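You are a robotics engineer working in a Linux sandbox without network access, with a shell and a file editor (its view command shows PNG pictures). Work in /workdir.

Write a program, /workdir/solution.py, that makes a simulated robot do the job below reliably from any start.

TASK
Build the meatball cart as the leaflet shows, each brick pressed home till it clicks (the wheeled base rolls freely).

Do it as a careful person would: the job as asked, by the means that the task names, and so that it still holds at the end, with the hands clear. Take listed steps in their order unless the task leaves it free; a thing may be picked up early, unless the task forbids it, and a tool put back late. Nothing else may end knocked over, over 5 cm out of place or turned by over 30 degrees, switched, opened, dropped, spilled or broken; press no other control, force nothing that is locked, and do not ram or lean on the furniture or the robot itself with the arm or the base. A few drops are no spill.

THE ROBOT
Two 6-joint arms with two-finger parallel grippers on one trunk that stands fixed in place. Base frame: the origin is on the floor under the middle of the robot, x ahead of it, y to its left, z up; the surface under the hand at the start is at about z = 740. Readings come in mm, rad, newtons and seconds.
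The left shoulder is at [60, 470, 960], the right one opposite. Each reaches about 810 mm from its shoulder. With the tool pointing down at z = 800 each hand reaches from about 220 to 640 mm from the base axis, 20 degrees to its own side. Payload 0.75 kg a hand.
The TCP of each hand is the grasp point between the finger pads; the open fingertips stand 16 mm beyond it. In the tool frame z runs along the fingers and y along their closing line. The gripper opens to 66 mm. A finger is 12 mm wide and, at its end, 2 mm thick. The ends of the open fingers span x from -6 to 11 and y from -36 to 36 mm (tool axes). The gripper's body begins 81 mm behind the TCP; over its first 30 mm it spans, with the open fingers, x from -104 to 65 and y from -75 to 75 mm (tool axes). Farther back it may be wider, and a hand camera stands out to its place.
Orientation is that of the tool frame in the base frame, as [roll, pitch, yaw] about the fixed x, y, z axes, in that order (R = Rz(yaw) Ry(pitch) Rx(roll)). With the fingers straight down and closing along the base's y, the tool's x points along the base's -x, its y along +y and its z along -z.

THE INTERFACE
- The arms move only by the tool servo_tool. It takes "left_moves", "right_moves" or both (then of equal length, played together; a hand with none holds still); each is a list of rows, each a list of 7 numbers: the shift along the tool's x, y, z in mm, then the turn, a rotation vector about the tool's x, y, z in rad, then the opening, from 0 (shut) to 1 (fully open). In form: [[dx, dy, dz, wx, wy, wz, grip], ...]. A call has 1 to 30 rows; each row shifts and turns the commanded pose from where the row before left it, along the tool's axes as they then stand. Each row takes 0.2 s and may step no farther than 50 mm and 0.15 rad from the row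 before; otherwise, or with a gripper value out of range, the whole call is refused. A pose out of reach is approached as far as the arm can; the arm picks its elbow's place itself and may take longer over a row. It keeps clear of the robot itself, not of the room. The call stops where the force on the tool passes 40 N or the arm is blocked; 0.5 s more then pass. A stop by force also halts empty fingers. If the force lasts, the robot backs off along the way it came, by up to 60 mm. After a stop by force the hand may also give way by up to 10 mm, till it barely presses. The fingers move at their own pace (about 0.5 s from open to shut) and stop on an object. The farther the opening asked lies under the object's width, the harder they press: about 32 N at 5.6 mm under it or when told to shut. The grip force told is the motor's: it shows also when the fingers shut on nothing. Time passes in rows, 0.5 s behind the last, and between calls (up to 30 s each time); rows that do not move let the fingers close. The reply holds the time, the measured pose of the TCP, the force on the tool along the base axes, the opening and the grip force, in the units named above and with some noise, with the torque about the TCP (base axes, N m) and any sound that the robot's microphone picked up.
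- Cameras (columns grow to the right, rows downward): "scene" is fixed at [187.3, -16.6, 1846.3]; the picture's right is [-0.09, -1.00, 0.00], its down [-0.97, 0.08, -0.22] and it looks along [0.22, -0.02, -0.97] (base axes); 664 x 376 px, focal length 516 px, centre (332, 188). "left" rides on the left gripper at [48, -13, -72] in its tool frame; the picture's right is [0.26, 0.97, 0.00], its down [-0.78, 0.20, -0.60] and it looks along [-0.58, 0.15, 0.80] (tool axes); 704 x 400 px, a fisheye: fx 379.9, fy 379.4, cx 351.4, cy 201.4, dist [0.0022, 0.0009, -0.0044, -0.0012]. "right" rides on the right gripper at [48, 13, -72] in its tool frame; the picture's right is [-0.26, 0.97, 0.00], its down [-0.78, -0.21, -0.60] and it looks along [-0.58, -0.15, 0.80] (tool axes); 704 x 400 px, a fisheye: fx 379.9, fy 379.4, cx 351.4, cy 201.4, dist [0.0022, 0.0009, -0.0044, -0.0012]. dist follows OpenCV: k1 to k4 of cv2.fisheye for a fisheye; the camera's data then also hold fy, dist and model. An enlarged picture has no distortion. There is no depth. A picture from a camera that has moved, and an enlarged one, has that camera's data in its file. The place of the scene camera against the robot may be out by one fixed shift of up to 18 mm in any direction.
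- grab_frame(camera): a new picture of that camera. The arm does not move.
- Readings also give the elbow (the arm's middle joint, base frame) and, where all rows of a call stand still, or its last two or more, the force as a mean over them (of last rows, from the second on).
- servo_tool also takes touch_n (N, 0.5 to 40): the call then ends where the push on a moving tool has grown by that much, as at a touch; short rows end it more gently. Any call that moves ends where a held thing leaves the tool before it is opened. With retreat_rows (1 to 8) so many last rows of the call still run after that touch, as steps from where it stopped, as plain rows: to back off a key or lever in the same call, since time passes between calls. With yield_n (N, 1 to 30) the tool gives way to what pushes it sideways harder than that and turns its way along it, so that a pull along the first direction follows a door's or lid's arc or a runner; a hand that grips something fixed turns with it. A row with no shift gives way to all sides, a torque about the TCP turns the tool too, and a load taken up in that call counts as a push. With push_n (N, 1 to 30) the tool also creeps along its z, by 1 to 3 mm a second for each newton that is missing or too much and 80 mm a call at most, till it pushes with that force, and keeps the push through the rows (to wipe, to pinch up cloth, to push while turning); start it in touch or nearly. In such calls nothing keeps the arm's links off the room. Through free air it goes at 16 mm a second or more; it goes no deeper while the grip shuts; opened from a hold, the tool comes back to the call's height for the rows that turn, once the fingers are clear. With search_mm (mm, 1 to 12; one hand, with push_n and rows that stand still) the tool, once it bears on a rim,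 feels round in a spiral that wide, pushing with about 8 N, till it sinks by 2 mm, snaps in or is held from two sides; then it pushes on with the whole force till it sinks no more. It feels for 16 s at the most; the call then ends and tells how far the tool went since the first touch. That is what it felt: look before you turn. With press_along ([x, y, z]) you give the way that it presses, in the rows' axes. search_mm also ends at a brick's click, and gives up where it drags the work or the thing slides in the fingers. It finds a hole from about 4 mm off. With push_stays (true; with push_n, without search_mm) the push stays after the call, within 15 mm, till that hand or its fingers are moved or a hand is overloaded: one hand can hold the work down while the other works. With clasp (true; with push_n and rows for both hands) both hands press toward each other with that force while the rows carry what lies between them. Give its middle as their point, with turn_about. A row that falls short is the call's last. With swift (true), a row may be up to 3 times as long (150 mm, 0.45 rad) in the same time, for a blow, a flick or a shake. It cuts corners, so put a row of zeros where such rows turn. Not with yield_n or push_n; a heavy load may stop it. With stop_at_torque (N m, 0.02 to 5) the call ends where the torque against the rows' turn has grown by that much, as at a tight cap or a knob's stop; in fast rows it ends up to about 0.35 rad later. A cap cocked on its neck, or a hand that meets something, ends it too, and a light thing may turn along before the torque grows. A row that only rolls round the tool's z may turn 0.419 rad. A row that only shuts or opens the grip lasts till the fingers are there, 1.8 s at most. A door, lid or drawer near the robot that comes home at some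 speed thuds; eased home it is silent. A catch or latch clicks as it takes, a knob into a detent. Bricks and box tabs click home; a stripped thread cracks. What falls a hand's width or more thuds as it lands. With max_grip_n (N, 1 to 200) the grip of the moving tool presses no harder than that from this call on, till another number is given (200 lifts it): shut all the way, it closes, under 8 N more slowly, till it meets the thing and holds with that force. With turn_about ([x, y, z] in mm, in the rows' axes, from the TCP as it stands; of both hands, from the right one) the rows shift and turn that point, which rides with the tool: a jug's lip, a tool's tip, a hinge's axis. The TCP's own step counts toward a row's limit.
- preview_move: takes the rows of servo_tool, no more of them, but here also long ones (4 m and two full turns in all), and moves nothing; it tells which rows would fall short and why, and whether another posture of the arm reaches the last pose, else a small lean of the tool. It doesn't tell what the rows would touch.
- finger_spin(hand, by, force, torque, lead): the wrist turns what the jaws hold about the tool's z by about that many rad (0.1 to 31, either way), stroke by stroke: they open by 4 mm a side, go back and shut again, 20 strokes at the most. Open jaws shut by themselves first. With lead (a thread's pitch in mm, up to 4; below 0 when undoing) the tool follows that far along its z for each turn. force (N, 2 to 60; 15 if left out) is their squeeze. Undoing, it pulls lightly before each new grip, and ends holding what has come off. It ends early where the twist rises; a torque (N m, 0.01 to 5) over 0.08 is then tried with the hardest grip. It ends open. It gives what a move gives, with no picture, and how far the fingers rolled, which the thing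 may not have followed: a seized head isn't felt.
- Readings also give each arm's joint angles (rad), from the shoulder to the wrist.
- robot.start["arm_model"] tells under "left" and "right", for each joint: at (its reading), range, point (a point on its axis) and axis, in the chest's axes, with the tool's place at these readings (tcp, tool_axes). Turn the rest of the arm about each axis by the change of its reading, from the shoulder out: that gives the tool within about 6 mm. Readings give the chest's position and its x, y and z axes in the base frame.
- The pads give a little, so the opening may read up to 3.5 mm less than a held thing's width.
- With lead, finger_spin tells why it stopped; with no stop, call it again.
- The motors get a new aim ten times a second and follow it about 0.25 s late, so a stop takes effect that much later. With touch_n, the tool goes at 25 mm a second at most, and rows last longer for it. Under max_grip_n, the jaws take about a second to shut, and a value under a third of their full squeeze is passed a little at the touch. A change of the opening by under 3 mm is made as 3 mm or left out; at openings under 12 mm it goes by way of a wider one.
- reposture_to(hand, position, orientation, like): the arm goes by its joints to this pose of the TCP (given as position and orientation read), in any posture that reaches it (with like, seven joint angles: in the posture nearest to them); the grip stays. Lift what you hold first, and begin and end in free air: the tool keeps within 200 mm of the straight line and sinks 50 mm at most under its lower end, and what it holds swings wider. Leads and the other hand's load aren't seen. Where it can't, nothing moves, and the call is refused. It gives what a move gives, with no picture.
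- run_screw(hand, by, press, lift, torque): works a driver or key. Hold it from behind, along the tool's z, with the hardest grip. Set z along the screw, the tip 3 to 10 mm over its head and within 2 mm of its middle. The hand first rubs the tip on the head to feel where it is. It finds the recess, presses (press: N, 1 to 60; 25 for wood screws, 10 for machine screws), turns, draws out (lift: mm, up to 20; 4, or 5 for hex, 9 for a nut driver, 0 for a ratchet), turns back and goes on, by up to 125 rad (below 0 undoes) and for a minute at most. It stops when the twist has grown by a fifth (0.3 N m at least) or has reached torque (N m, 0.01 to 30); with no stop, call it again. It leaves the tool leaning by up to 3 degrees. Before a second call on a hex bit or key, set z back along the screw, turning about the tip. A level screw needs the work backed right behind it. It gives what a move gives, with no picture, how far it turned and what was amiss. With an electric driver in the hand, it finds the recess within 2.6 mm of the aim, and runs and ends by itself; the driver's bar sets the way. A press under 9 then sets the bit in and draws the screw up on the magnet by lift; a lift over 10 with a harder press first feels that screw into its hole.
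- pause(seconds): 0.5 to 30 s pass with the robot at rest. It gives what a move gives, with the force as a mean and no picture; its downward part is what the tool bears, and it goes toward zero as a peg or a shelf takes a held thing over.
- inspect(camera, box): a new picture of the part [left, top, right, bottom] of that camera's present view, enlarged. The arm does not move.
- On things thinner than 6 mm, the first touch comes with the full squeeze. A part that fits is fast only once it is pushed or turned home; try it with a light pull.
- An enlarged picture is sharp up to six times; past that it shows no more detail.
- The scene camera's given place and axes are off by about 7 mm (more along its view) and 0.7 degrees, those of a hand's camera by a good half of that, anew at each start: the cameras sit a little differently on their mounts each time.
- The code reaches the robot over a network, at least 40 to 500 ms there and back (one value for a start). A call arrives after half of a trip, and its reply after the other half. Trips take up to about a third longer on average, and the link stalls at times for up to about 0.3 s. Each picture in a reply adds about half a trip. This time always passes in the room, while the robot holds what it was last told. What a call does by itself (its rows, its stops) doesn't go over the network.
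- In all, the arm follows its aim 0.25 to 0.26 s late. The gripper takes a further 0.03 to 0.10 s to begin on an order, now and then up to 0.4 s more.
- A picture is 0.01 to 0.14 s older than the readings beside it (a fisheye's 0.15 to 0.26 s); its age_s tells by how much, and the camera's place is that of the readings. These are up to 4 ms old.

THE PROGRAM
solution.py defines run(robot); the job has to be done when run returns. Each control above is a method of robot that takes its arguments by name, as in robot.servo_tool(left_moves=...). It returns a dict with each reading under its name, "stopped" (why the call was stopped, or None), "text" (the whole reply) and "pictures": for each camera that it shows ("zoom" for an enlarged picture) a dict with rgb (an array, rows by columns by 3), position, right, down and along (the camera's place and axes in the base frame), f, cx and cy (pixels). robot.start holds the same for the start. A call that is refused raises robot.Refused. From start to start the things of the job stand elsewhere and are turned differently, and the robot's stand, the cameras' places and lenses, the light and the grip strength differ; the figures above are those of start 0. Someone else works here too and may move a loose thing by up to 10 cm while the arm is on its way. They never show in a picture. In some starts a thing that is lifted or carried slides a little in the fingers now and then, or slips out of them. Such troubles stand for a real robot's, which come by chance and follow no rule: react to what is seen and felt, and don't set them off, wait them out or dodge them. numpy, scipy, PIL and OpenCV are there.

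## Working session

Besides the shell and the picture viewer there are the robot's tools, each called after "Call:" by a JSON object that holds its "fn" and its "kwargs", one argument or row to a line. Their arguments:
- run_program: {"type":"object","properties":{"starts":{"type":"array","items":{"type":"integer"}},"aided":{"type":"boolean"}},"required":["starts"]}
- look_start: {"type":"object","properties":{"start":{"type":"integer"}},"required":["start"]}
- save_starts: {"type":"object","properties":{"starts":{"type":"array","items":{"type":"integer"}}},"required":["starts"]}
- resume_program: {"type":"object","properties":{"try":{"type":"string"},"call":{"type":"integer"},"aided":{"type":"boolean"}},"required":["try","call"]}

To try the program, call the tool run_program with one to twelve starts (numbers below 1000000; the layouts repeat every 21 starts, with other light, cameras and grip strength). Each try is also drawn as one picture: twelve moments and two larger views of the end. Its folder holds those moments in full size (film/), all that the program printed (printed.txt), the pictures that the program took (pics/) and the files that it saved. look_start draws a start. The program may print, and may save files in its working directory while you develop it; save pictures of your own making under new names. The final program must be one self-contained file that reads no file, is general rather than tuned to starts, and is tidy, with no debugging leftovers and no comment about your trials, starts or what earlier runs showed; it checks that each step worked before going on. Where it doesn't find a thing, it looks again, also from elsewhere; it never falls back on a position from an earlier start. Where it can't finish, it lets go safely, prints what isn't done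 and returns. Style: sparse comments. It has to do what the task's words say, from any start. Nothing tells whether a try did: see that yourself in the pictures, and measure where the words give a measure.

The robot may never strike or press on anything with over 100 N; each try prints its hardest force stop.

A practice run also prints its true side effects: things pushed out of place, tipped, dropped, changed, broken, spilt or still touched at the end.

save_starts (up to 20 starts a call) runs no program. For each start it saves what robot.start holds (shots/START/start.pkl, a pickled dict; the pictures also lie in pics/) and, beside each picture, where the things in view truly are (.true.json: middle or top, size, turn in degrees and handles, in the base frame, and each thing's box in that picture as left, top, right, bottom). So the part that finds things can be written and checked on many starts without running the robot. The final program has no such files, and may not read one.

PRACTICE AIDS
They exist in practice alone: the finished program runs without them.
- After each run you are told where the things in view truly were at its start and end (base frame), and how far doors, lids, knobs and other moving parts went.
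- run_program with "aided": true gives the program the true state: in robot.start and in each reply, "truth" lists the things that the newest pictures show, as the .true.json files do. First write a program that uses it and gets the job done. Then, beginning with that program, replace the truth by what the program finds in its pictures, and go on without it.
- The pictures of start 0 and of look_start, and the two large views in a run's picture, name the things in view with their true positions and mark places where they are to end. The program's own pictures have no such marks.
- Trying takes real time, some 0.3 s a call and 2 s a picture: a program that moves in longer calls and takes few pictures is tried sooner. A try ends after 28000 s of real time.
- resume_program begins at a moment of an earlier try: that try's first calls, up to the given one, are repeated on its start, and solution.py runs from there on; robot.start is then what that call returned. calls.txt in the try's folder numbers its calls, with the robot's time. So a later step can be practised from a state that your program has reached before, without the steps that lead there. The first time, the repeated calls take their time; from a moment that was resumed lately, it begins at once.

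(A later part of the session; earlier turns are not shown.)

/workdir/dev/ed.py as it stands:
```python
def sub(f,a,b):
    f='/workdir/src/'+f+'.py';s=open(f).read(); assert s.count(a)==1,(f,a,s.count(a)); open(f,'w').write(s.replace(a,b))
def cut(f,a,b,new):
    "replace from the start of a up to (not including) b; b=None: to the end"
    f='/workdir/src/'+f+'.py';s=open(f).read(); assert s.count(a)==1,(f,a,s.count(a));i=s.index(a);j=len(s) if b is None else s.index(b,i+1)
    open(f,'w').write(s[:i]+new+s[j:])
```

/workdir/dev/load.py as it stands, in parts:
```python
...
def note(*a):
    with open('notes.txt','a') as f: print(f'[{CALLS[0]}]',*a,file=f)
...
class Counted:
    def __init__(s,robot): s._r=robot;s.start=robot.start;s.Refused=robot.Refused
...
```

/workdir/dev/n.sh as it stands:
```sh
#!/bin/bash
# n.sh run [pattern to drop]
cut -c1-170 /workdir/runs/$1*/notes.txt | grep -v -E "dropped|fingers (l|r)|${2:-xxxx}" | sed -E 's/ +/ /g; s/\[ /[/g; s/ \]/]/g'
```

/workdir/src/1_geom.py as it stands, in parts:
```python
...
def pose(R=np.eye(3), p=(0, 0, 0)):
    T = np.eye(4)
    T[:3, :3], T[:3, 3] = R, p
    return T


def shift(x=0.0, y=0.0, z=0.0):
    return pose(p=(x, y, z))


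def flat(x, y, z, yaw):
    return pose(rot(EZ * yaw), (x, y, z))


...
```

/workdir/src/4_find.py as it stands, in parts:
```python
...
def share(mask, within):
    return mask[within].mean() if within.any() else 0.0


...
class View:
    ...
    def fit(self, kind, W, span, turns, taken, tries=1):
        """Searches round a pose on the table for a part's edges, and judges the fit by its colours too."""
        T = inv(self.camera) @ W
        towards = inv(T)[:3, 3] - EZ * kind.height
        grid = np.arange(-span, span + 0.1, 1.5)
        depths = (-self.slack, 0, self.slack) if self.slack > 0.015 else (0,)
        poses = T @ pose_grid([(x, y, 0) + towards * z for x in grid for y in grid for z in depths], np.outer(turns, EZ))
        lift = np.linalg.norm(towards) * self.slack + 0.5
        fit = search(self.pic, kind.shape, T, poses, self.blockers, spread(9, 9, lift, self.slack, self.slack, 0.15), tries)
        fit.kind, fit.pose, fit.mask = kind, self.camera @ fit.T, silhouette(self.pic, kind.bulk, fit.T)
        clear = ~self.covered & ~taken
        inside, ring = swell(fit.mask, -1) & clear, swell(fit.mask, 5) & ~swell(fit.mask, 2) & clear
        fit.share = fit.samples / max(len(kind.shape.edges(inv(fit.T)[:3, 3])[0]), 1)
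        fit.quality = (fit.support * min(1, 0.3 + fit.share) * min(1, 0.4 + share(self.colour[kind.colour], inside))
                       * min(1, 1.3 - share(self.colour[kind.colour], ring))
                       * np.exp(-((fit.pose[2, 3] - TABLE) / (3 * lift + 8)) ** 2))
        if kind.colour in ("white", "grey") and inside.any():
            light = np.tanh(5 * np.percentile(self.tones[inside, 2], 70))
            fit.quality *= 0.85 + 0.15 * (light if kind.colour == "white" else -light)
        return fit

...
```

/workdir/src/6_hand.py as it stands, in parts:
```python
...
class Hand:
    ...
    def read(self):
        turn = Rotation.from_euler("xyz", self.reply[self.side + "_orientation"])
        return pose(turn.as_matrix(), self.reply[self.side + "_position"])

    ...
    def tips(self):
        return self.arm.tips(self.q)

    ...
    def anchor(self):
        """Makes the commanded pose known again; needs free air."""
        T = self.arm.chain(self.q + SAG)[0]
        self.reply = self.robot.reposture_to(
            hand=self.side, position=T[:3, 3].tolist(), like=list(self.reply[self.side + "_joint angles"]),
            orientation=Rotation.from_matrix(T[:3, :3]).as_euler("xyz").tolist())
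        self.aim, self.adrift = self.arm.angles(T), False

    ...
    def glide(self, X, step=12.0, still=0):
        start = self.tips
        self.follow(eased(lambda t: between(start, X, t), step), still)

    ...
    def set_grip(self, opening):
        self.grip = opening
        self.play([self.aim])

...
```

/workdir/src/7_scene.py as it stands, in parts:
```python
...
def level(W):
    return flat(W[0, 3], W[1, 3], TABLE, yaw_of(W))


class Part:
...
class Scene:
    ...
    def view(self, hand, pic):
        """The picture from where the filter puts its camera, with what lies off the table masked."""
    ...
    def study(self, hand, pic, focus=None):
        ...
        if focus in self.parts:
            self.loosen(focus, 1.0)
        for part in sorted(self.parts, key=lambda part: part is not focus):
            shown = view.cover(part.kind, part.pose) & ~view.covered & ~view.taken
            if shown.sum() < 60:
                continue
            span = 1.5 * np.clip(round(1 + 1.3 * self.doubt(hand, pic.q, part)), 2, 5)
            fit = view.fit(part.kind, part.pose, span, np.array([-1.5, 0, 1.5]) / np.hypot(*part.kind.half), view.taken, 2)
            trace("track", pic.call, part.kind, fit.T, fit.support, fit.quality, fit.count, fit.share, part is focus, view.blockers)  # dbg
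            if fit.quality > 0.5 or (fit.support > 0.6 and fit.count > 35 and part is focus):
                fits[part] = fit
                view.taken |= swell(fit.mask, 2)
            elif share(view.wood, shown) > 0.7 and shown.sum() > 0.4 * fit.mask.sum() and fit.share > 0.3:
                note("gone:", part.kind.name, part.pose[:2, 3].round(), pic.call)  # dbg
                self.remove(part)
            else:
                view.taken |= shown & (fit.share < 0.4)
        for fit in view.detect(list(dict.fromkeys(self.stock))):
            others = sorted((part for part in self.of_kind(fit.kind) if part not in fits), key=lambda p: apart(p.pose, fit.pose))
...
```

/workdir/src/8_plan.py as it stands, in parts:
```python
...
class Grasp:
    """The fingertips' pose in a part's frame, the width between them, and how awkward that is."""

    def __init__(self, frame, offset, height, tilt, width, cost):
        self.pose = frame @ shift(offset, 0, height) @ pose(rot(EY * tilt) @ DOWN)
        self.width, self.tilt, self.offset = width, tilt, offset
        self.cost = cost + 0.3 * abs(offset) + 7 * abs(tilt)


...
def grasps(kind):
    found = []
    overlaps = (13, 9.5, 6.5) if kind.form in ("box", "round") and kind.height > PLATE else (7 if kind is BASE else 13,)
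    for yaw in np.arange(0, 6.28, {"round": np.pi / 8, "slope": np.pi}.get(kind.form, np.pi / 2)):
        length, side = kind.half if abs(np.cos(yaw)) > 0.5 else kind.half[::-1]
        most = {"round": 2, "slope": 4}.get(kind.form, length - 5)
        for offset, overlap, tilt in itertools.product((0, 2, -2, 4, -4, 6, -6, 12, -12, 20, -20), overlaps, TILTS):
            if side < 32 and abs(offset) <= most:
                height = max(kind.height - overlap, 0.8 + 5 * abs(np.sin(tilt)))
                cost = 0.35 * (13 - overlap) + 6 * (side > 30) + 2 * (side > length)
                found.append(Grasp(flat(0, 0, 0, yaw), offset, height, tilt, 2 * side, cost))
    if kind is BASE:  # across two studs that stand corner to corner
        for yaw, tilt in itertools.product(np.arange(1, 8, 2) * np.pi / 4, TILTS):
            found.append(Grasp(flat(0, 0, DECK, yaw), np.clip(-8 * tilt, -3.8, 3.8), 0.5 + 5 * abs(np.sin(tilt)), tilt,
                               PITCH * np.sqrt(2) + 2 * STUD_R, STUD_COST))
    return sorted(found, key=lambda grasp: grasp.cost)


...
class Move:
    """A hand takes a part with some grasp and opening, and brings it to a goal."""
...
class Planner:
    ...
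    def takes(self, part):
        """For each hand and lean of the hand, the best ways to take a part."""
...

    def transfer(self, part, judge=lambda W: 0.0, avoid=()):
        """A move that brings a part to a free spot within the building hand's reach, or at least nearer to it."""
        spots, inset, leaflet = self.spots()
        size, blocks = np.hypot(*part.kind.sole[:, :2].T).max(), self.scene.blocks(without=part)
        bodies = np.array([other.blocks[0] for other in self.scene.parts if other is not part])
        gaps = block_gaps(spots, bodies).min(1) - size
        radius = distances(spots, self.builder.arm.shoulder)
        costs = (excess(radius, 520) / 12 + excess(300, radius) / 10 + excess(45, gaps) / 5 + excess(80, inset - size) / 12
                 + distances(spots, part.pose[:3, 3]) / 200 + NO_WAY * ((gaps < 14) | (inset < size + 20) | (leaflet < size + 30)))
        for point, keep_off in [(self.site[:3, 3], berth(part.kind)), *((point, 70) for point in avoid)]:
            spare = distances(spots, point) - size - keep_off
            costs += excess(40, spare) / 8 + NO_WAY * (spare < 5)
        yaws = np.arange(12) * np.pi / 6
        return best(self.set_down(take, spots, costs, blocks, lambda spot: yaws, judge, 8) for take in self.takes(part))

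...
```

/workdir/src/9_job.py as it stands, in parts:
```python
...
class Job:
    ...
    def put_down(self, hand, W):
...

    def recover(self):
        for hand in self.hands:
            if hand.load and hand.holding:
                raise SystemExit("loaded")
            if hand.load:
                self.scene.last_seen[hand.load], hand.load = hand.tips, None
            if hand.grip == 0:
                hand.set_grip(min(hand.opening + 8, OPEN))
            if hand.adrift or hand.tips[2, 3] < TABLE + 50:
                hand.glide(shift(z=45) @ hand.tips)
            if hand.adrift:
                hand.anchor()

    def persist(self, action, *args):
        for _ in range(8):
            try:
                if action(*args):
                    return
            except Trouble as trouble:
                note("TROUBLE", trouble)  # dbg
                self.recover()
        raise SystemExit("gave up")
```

View /tmp/s.png

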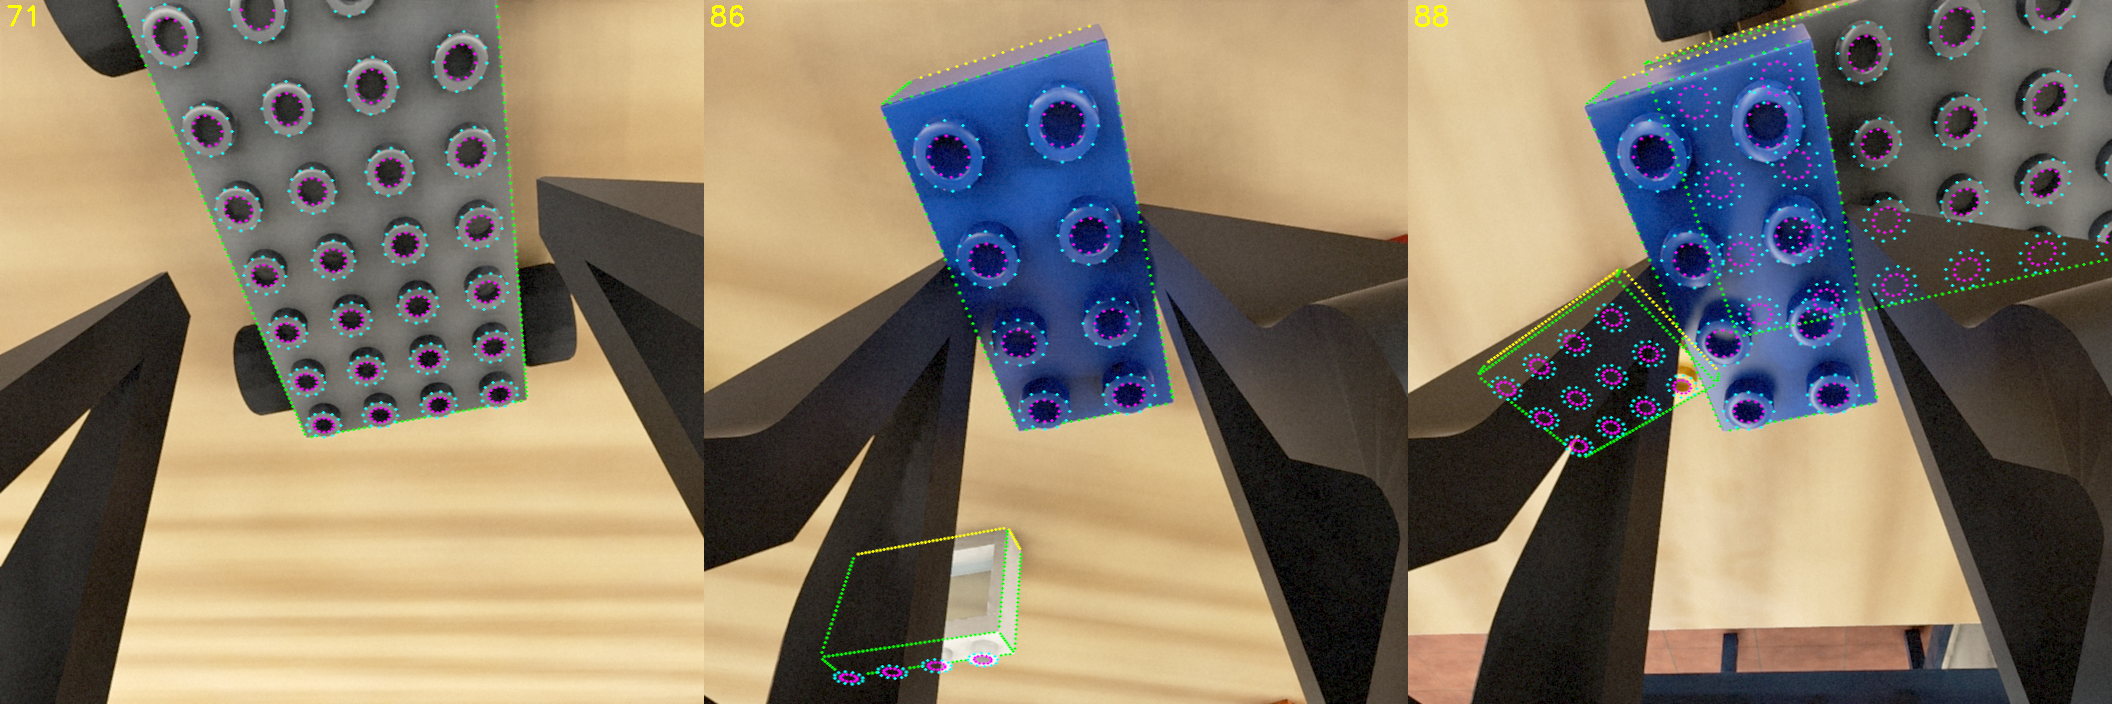

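```bash
cd /workdir; cat > /tmp/e.py <<'E'
exec(open('/workdir/dev/ed.py').read())
cut('4_find',"        fit.quality = (fit.support * min(1, 0.3","        if kind.colour in","""        fit.match = (min(1, 0.4 + share(self.colour[kind.colour], inside)) * min(1, 1.3 - share(self.colour[kind.colour], ring))
                     * np.exp(-((fit.pose[2, 3] - TABLE) / (3 * lift + 8)) ** 2))
        fit.quality = fit.support * fit.match * min(1, 0.3 + fit.share)
""")
sub('7_scene',"(fit.support > 0.6 and fit.count > 35 and part is focus)","(fit.support * fit.match > 0.42 and fit.count > 25 and part is focus)")
sub('7_scene',"""part is focus, view.blockers)  # dbg
            if fit.quality""","""part is focus, view.blockers)  # dbg
            note("  weak", round(fit.support, 2), round(fit.match, 2), round(fit.count)) if part is focus and (fit.support * fit.match < 0.5 or fit.count < 35) else 0  # dbg
            if fit.quality""")
sub('8_plan',"def transfer(self, part, judge=lambda W: 0.0, avoid=()):","def transfer(self, part, judge=lambda W: 0.0, avoid=(), takes=None):")
sub('8_plan',"judge, 8) for take in self.takes(part))","judge, 8) for take in takes or self.takes(part))")
sub('8_plan',"""    def __init__(self, frame, offset, height, tilt, width, cost):
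        self.pose = frame @ shift(offset, 0, height) @ pose(rot(EY * tilt) @ DOWN)
        self.width, self.tilt, self.offset = width, tilt, offset
        self.cost = cost + 0.3 * abs(offset) + 7 * abs(tilt)
""","""    def __init__(self, T, width, offset=0.0, cost=0.0):
        self.pose, self.width, self.offset = T, width, offset
        self.tilt = round(np.arcsin(T[2, 0]), 2)
        self.cost = cost + 0.3 * abs(offset) + 7 * abs(self.tilt)


def leaning(offset, height, tilt):
    return pose(rot(EY * tilt) @ DOWN, (offset, 0, height))
""")
sub('8_plan',"Grasp(flat(0, 0, 0, yaw), offset, height, tilt, 2 * side, cost)","Grasp(flat(0, 0, 0, yaw) @ leaning(offset, height, tilt), 2 * side, offset, cost)")
cut('8_plan',"            found.append(Grasp(flat(0, 0, DECK, yaw)","    return sorted(found, key=lambda grasp","""            offset = np.clip(-8 * tilt, -3.8, 3.8)
            found.append(Grasp(flat(0, 0, DECK, yaw) @ leaning(offset, 0.5 + 5 * abs(np.sin(tilt)), tilt),
                               PITCH * np.sqrt(2) + 2 * STUD_R, offset, STUD_COST))
""")
cut('9_job',"    def recover(self):","    def persist","""    def stow(self, hand):
        \"\"\"Sets a held part down on the nearest free spot.\"\"\"
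        part = Part(hand.load, level(hand.tips @ hand.hold))
        move = self.planner.transfer(part, takes=[Move(0.0, hand, part, Grasp(inv(hand.hold), hand.width), None)])
        if not move:
            raise SystemExit("nowhere to stow")
        self.put_down(hand, move.goal)

    def recover(self):
        for hand in self.hands:
            if hand.load and not hand.holding:
                self.scene.last_seen[hand.load], hand.load = hand.tips, None
            if hand.grip == 0 and not hand.load:
                hand.set_grip(min(hand.opening + 8, OPEN))
            if hand.adrift or hand.tips[2, 3] < TABLE + 50:
                hand.glide(shift(z=45) @ hand.tips)
            if hand.adrift:
                hand.anchor()
            if hand.load:
                self.stow(hand)

""")
E
python3 /tmp/e.py; python3 -c "
exec(open('/workdir/dev/load.py').read())
print([g.tilt for g in grasps(BLUE)[:12]], grasps(BLUE)[20].pose, grasps(BLUE)[20].tilt)"
```

```text
[-0.0, -0.0, -0.0, -0.0, -0.0, -0.0, 0.13, -0.13, 0.13, -0.13, -0.0, -0.0] [[ 0.99 -0.    0.13 -2.  ]
 [-0.   -1.   -0.    0.  ]
 [ 0.13  0.   -0.99  6.2 ]
 [ 0.    0.    0.    1.  ]] 0.13
```

Call:
{"fn": "run_program", "kwargs": {
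  "starts": [2,5]
}}

```text
start 2: the program ran to its end; ended at 863 s after 771 calls; force stops 4, the hardest at 44 N; side effects: none; picture: runs/018_start2/film.png
truly, at the start (base frame, mm): dark grey wheeled base middle [443.0, -74.0, 758.0], turned -68.0 degrees; blue two-by-four brick middle [296.0, -195.0, 752.0], turned -151.0 degrees; blue two-by-four brick middle [547.0, 230.0, 752.0], turned 74.0 degrees; white one-by-four brick middle [443.0, 196.0, 752.0], turned 169.0 degrees; light green round brick middle [394.0, -291.0, 752.0], turned 14.0 degrees; yellow three-by-four building plate middle [411.0, -640.0, 745.0], turned -149.0 degrees; yellow three-by-four building plate middle [395.0, 127.0, 745.0], turned 72.0 degrees; grey round brick middle [473.0, -390.0, 752.0], turned -104.0 degrees; black two-by-two building plate middle [576.0, -210.0, 745.0], turned 111.0 degrees; orange two-by-two brick middle [565.0, 4.0, 752.0], turned 146.0 degrees; white round brick middle [326.0, -319.0, 752.0], turned 134.0 degrees; red round brick middle [555.0, 148.0, 752.0], turned 0.0 degrees; brown round brick middle [230.0, 12.0, 752.0], turned -25.0 degrees; white one-by-four window frame middle [292.0, 2.0, 761.0], turned 26.0 degrees; white one-by-four window frame middle [451.0, -200.0, 761.0], turned 120.0 degrees; red two-by-eight building plate middle [579.0, -352.0, 745.0], turned 23.0 degrees
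truly, at the end (base frame, mm): dark grey wheeled base middle [543.0, -563.0, 758.0], turned 11.0 degrees; blue two-by-four brick middle [590.0, -554.0, 784.0], turned 101.0 degrees; blue two-by-four brick middle [496.0, -573.0, 784.0], turned -79.0 degrees; white one-by-four brick middle [538.0, -540.0, 784.0], turned 11.0 degrees; light green round brick middle [546.0, -579.0, 784.0], turned 11.0 degrees; yellow three-by-four building plate middle [592.0, -553.0, 801.0], turned -78.0 degrees; yellow three-by-four building plate middle [408.0, -698.0, 745.0], turned -30.0 degrees; grey round brick middle [473.0, -390.0, 752.0], turned -104.0 degrees; black two-by-two building plate middle [576.0, -210.0, 745.0], turned 111.0 degrees; orange two-by-two brick middle [565.0, 4.0, 752.0], turned 146.0 degrees; white round brick middle [326.0, -319.0, 752.0], turned 134.0 degrees; red round brick middle [555.0, 148.0, 752.0], turned 0.0 degrees; brown round brick middle [230.0, 12.0, 752.0], turned -25.0 degrees; white one-by-four window frame middle [292.0, 2.0, 761.0], turned 26.0 degrees; white one-by-four window frame middle [451.0, -200.0, 761.0], turned 120.0 degrees; red two-by-eight building plate middle [579.0, -352.0, 745.0], turned 23.0 degrees
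EXIT gave up

start 5: the program ran to its end; ended at 865 s after 662 calls; force stops 2, the hardest at 40 N; side effects: none; picture: runs/018_start5/film.png
truly, at the start (base frame, mm): dark grey wheeled base middle [665.0, 373.0, 758.0], turned -33.0 degrees; blue two-by-four brick middle [498.0, 268.0, 752.0], turned -42.0 degrees; blue two-by-four brick middle [392.0, 462.0, 752.0], turned -87.0 degrees; white one-by-four brick middle [483.0, 4.0, 752.0], turned 85.0 degrees; light green round brick middle [632.0, -326.0, 752.0], turned -159.0 degrees; yellow three-by-four building plate middle [365.0, -371.0, 745.0], turned -81.0 degrees; yellow three-by-four building plate middle [497.0, 480.0, 745.0], turned -131.0 degrees; grey round brick middle [434.0, -27.0, 752.0], turned -111.0 degrees; black two-by-two building plate middle [603.0, 139.0, 745.0], turned -121.0 degrees; orange two-by-two brick middle [587.0, 59.0, 752.0], turned -5.0 degrees; white round brick middle [622.0, -56.0, 752.0], turned 79.0 degrees; red round brick middle [308.0, 471.0, 752.0], turned 132.0 degrees; white one-by-four window frame middle [373.0, 323.0, 761.0], turned 5.0 degrees; white one-by-four window frame middle [405.0, -87.0, 761.0], turned 20.0 degrees; red two-by-eight building plate middle [569.0, -152.0, 745.0], turned 30.0 degrees; red two-by-three sloped brick middle [544.0, 377.0, 752.0], turned 78.0 degrees
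truly, at the end (base frame, mm): dark grey wheeled base middle [398.0, 190.0, 758.0], turned 115.0 degrees; blue two-by-four brick middle [378.0, 233.0, 784.0], turned 25.0 degrees; blue two-by-four brick middle [419.0, 146.0, 784.0], turned 25.0 degrees; white one-by-four brick middle [377.0, 180.0, 784.0], turned -65.0 degrees; light green round brick middle [413.0, 197.0, 784.0], turned -65.0 degrees; yellow three-by-four building plate middle [365.0, -371.0, 745.0], turned -81.0 degrees; yellow three-by-four building plate middle [406.0, 473.0, 745.0], turned 179.0 degrees; grey round brick middle [434.0, -27.0, 752.0], turned -111.0 degrees; black two-by-two building plate middle [603.0, 139.0, 745.0], turned -121.0 degrees; orange two-by-two brick middle [587.0, 59.0, 752.0], turned -5.0 degrees; white round brick middle [622.0, -56.0, 752.0], turned 79.0 degrees; red round brick middle [308.0, 471.0, 752.0], turned 132.0 degrees; white one-by-four window frame middle [373.0, 323.0, 761.0], turned 5.0 degrees; white one-by-four window frame middle [405.0, -87.0, 761.0], turned 20.0 degrees; red two-by-eight building plate middle [569.0, -152.0, 745.0], turned 30.0 degrees; red two-by-three sloped brick middle [544.0, 377.0, 752.0], turned 78.0 degrees
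EXIT gave up
```

```bash
cd /workdir; dev/n.sh 018_start2 "held|crept|found|look $" | sed -n 8,400p | awk 'NR<150'
```

```text
[71] look wheeled base (0.75, 345)
[87] at grasp [0.25 2.33 1.38 0.41 -0.22 0.17] [-2.7 -2.8 0.2]
[88] shut 62.8 33.0
[90] look 
[90] put wheeled base [520. -570.]
[92] look 
[93] down [-0.78 -0.96 0.84 -0.15 0.01 -0.26] [0.3 1. 6.1]
[97] look wheeled base (0.85, 390)
[97] pick blue 2x4 brick right [295. -197.] cost 2 tilt -0.0 off 0 z 9.7 open 45.6
[99] look blue 2x4 brick (0.85, 181)
[101] at grasp [-0.35 -0.34 0.05 -0.17 0.02 -0.02] [0.5 -0.5 3.2]
[102] shut 30.4 33.0
[104] look 
[104] mount blue 2x4 brick gate 4.3 [] roll 1.23
[106] look wheeled base (0.71, 105)
[108] look wheeled base (0.66, 72)
[108] hover [-0.59 -0.87 8.11 -0.13 0.08 0.02]
[117] [-0.53 0.33 5.91 0.04 -0.05 -0.09] [-1.3 0.4 -0.8]
[118] [-1.05 0.52 6. 0.04 0.07 -0.09] [0.4 0.6 0.3]
[119] [-2.26 0.27 6.08 0.17 0.35 -0.09] [8.8 -2.2 0.7]
[120] [-2.16 0.25 5.98 0.17 0.35 -0.09] [5.2 -0.8 -0.9]
[121] [-0.97 -0.37 4.7 0.16 0.12 -0.09] [8.1 -1.9 0.3]
[122] [-0.87 -0.45 4.6 0.04 0.13 -0.09] [6. -1.9 0.3]
[123] [-0.83 -0.76 4.5 0.05 0.13 -0.09] [3.1 -0.4 1.9]
[124] [1.41 -0.76 3.63 0.02 -0.27 0.15] [-10.3 2.2 4.2]
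[125] [1.75 -0.75 3.64 -0.04 -0.33 0.15] [-13. 2.6 4.4]
[126] [0.25 -0.64 3.32 0.03 -0.16 0.09] [-4.6 1.3 7.8]
[127] [-0.84 -0.78 3.09 0.04 0.19 0.09] [-9.6 3. 11.3]
[128] [-1.22 -0.63 3. -0.02 0.19 0.09] [-8.7 2.3 15.3]
[129] [-1.44 -0.6 2.97 0.05 0.47 0.15] [10. -0.6 17.9]
[130] [-0.19 -0.23 3.1 -0.03 0.13 0.15] [-8.6 1.5 20.1]
[131] [-0.38 -0.19 3. -0.03 0.13 0.15] [6.8 -0.7 23.7]
[132] [-0.07 -0.15 2.9 -0.03 0.13 0.15] [1.6 -0.6 24.6]
[133] [0.17 -0.12 2.81 -0.09 0.07 0.09] [-6.7 1.3 25.8]
[134] [0.26 -0.11 2.8 -0.03 0.07 0.03] [2.3 -0.1 31.7]
[135] [0.35 -0.13 2.7 -0.02 0.07 -0.08] [-6.4 1.7 32.6]
[136] [-1.02 -0.17 2.48 0.05 0.36 -0.08] [-0.4 -0.1 35.3]
[137] [0.04 -0.14 2.1 0.04 0.07 -0.08] [-7.7 2.1 37.8]
[140] look wheeled base (0.69, 74)
[140] stuck [0.26 -0.74 3.58 0.25 -0.17 0.44] [-6.1 0.4 -1.6]
[142] look wheeled base (0.69, 76)
[142] hover [-1.13 -1.75 7.06 -0.03 -0.33 0.29]
[160] [0.32 0.05 7.02 0.04 0.07 -0.33] [-9.8 1.3 1.1]
[161] [1.18 -0.58 4.95 -0.15 -0.21 0.01] [-12.5 2.9 1.6]
[162] [0.69 -1. 3.56 -0.15 -0.21 0.02] [-13.1 2.9 3.]
[163] [0.33 -0.82 3.96 -0.15 -0.21 0.13] [-13.4 3.3 4.]
[164] [-1.63 -0.35 3.61 -0.02 0.25 0.13] [-2.9 0.2 6.7]
[165] [-1.96 -0.27 3.51 0.04 0.3 0.07] [0.9 0.8 7.9]
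[166] [-1.38 -0.16 3.42 0.04 0.19 0.07] [-1.5 0.4 9.1]
[167] [-1.48 -0.02 3.31 0.1 0.24 0.08] [5.6 -0.7 14.]
[168] [0.82 0.11 3.14 -0.04 -0.04 0.08] [-6.3 1.5 17.1]
[169] [-0.23 0.13 3.11 0.09 0.24 0.08] [-4.8 0.7 19.9]
[170] [-0.08 0.21 3.01 0.09 0.18 0.14] [-0.8 -0.5 24.4]
[171] [0.35 0.09 3.13 -0.03 0.07 0.02] [-5.5 0.2 23.5]
[172] [0.06 0.2 3.02 0.09 0.07 0.08] [0.1 -0.6 28.1]
[173] [-0.28 0.13 2.92 0.03 0.13 0.08] [2. -0.4 31.4]
[174] [0.18 0.22 2.83 -0.03 0.07 0.02] [0.2 -0.3 32.7]
[175] [0.89 0.5 2.94 -0.04 -0.04 0.02] [-9. 1.8 33.9]
[176] [-0.74 0.41 2.5 0.09 0.36 0.02] [-6. 0.1 36.]
[179] look wheeled base (0.66, 69)
[179] stuck [1.33 -0.2 3.89 0.3 0.26 0.05] [0.5 0. 2.2]
[181] look wheeled base (0.59, 84)
[181] hover [-2.37 0.66 11.74 0.1 0.41 -0.43]
[196] [-0.23 -0.31 7.1 -0.11 -0.16 -0.01] [-5.8 1.5 -3.7]
[197] [-0.71 0.05 7.89 -0.16 -0.04 -0.02] [1. 0.7 -1.8]
[198] [-1.13 0.28 7.98 -0.04 0.07 -0.02] [-1.1 1. -0.7]
[199] [-2.55 1.27 8.24 0.09 0.46 -0.02] [6.9 -1.1 -0.2]
[200] [-2.8 1.92 7.72 0.32 0.57 -0.01] [9.9 -1.8 0.1]
[201] [-0.94 1. 5.25 0.19 0.34 -0.] [9. -1.7 0.8]
[202] [-0.84 0.98 5.15 0.19 0.34 -0.] [5.9 -1.5 0.3]
[203] [-0.69 0.97 5.06 0.19 0.23 -0.] [6.2 -1.7 0.6]
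[204] [2.58 -0.05 3.92 0.05 -0.45 0.] [-9.7 2.1 1.4]
[205] [1.96 0.15 3.71 0.05 -0.34 0.] [-14.1 2.6 2.5]
[206] [-0.36 0.24 3.67 0.24 0.06 0.11] [-6.8 1.1 5.2]
[207] [-0.66 0.31 3.67 0.07 0.12 -0.] [-9.6 1.9 7.4]
[208] [-1.63 0.21 3.54 0.19 0.4 0.11] [0.4 -0.6 11.2]
[209] [-1.09 0.21 3.35 0.19 0.35 0.12] [-5.3 0.6 14.1]
[210] [-1.01 0.5 3.25 0.19 0.29 0.11] [-3.2 0.9 16.7]
[211] [0.32 0.23 2.98 0.06 -0.05 0.] [-7.8 1.2 18.9]
[212] [-0.04 0.29 2.97 0.07 0.07 -0.11] [7.3 -2.3 21.6]
[213] [0.64 0.31 2.89 -0.05 -0.05 -0.11] [-6.7 1.6 22.3]
[214] [0.45 0.35 2.79 -0.05 -0.05 -0.11] [2.2 -0.8 27.7]
[215] [-0.24 0.36 2.87 -0.05 0.13 -0.12] [-6.4 0.8 29.1]
[216] [0.1 0.4 2.68 -0.05 0.07 -0.11] [-2.9 -1.2 31.]
[217] [0.68 0.5 2.59 -0.05 -0.05 -0.11] [-12.9 2.6 32.9]
[218] [0.12 0.5 2.58 -0.05 0.07 -0.11] [0.1 -1.1 36.5]
[221] look wheeled base (0.7, 75)
[221] stuck [-0.22 -0.45 3.95 0.33 0.07 0.29] [-12. 2. 0.2]
[223] look wheeled base (0.7, 79)
[223] hover [-2.85 -0.52 8.76 0.18 0.32 0.18]
[230] [0.09 0.48 7.08 0.05 0.1 0.02] [-2.2 0.4 -0.2]
[231] [0.19 0.46 7.08 0.05 0.1 0.02] [-1.5 -0.4 0.1]
[232] [-0.34 -0.14 7.08 0.05 0.1 0.02] [-3.9 0.1 2.1]
[233] [-1.29 0.27 6.96 0.17 0.33 0.02] [-0.6 0.1 2.8]
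[234] [-2.22 0.34 6.73 0.24 0.61 0.02] [2.2 -1.8 3.5]
[235] [0.52 -1.14 4.61 -0.08 -0.18 0.03] [-11.9 1.1 2.5]
[236] [0.73 -1.37 3.92 -0.08 -0.29 0.03] [-8.1 1.9 3.]
[237] [0.38 -1.32 3.91 -0.08 -0.18 0.03] [-11.5 2.6 4.8]
[238] [-3.43 -0.27 3.62 0.25 0.73 -0.21] [7.5 -1.2 8.4]
[239] [-3.29 -0.2 3.62 0.24 0.73 0.08] [6.5 -2.3 10.3]
[240] [-2.87 -0.36 3.33 0.24 0.61 0.08] [10.5 -1.6 12.5]
[241] [-1.76 -0.28 3.25 0.17 0.44 0.03] [8.9 -1.5 14.1]
[242] [0.34 -0.23 3.3 -0.08 -0.06 0.03] [2.1 0.3 17.8]
[243] [0.9 -0.22 3.21 -0.08 -0.18 0.03] [-4.4 2.2 19.4]
[244] [0.64 -0.19 3.1 -0.08 -0.06 -0.09] [-6.1 1.6 23.7]
[245] [1.01 -0.14 3.11 -0.08 -0.18 -0.08] [-0.8 1.2 25.9]
[246] [0.42 -0.12 2.99 -0.19 0.06 -0.09] [-8.4 2.1 28.3]
[247] [-0.13 0.03 2.88 -0.07 0.17 -0.09] [1.7 0.4 31.4]
[248] [-0.85 -0.16 2.76 -0.06 0.34 -0.09] [8. -1.6 34.7]
[249] [-0.51 -0.12 2.67 -0.06 0.28 -0.09] [6. -0.9 37.1]
[252] look wheeled base (0.69, 73)
[252] stuck [0.46 -0.5 4.15 0.14 0.12 0.2] [-9.4 2.9 -0.3]
[254] look wheeled base (0.66, 89)
[254] hover [-2.45 0.89 10.25 0.15 0.21 -0.21]
[268] [-0.44 0.32 5.97 0.01 0.1 0.09] [-9.3 2.1 1.3]
[269] [-0.24 0.06 4.78 -0.05 -0.02 0.1] [-7. 1.3 2.3]
[270] [-0.76 0.27 4.37 0.01 0.1 0.1] [-3.6 0.6 3.7]
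[271] [-0.52 0.53 3.17 0.02 0.04 -0.36] [-4. 1.1 4.1]
[272] [-0.96 0.57 3.06 0.14 0.1 -0.42] [4.2 -1. 5.7]
[273] [-0.94 0.66 2.76 0.14 0.1 -0.41] [6.9 -0.4 8.7]
[274] [-0.83 0.74 2.76 0.14 0.1 -0.41] [2.2 0.4 9.9]
[275] [-0.42 0.76 2.66 0.14 0.1 -0.41] [5.9 -0.9 13.5]
[276] [-0.07 0.77 1.97 -0.1 0.11 -0.3] [8.7 -2.4 16.9]
[277] [0.03 0.75 1.87 -0.11 0.1 -0.18] [6. -1. 16.6]
[278] [-0.55 0.85 1.55 -0.05 0.33 -0.07] [9.8 -1.4 21.8]
[279] [1.33 0.93 1.6 -0.12 -0.18 -0.01] [-5.2 0.4 21.1]
[280] heard click
[280] [1.8 0.69 -1.2 -0.19 -0.18 0.06] [4.9 -2.2 23.1]
[284] look cart (0.72, 331)
[284] DONE 0 blue 2x4 brick cpu 29
[284] pick blue 2x4 brick left [549. 225.] cost 8 tilt -0.45 off 0 z 6.2 open 45.6
[286] look blue 2x4 brick (0.81, 149)
[297] at grasp [-1.99 0.26 -2.18 0.02 0.56 -0.14] [15.8 -3.9 -5.2]
[297] TROUBLE the fingers came down on something at the blue 2x4 brick
[298] pick blue 2x4 brick left [549. 226.] cost 8 tilt -0.45 off 0 z 6.2 open 45.6
[300] look blue 2x4 brick (0.8, 143)
[311] at grasp [1.08 -0.52 1.1 -0.06 -0.33 -0.08] [6.7 -2.2 -4.7]
[312] shut 30.8 32.6
[314] look 
[314] put blue 2x4 brick [400. -70.]
[316] look 
[317] down [-0.41 1.67 -0.18 0.29 0.22 0.03] [-5. 7.2 6.6]
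[321] look blue 2x4 brick (0.88, 176)
[321] pick blue 2x4 brick right [400. -71.] cost 2 tilt -0.0 off 0 z 9.7 open 45.6
[325] look blue 2x4 brick (0.85, 191)
[327] at grasp [-0.03 0.05 0.55 0.11 0.1 0.03] [2.9 2.9 3.2]
[328] shut 30.4 32.9
[330] look 
[330] mount blue 2x4 brick gate 4.3 [] roll 1.15
```

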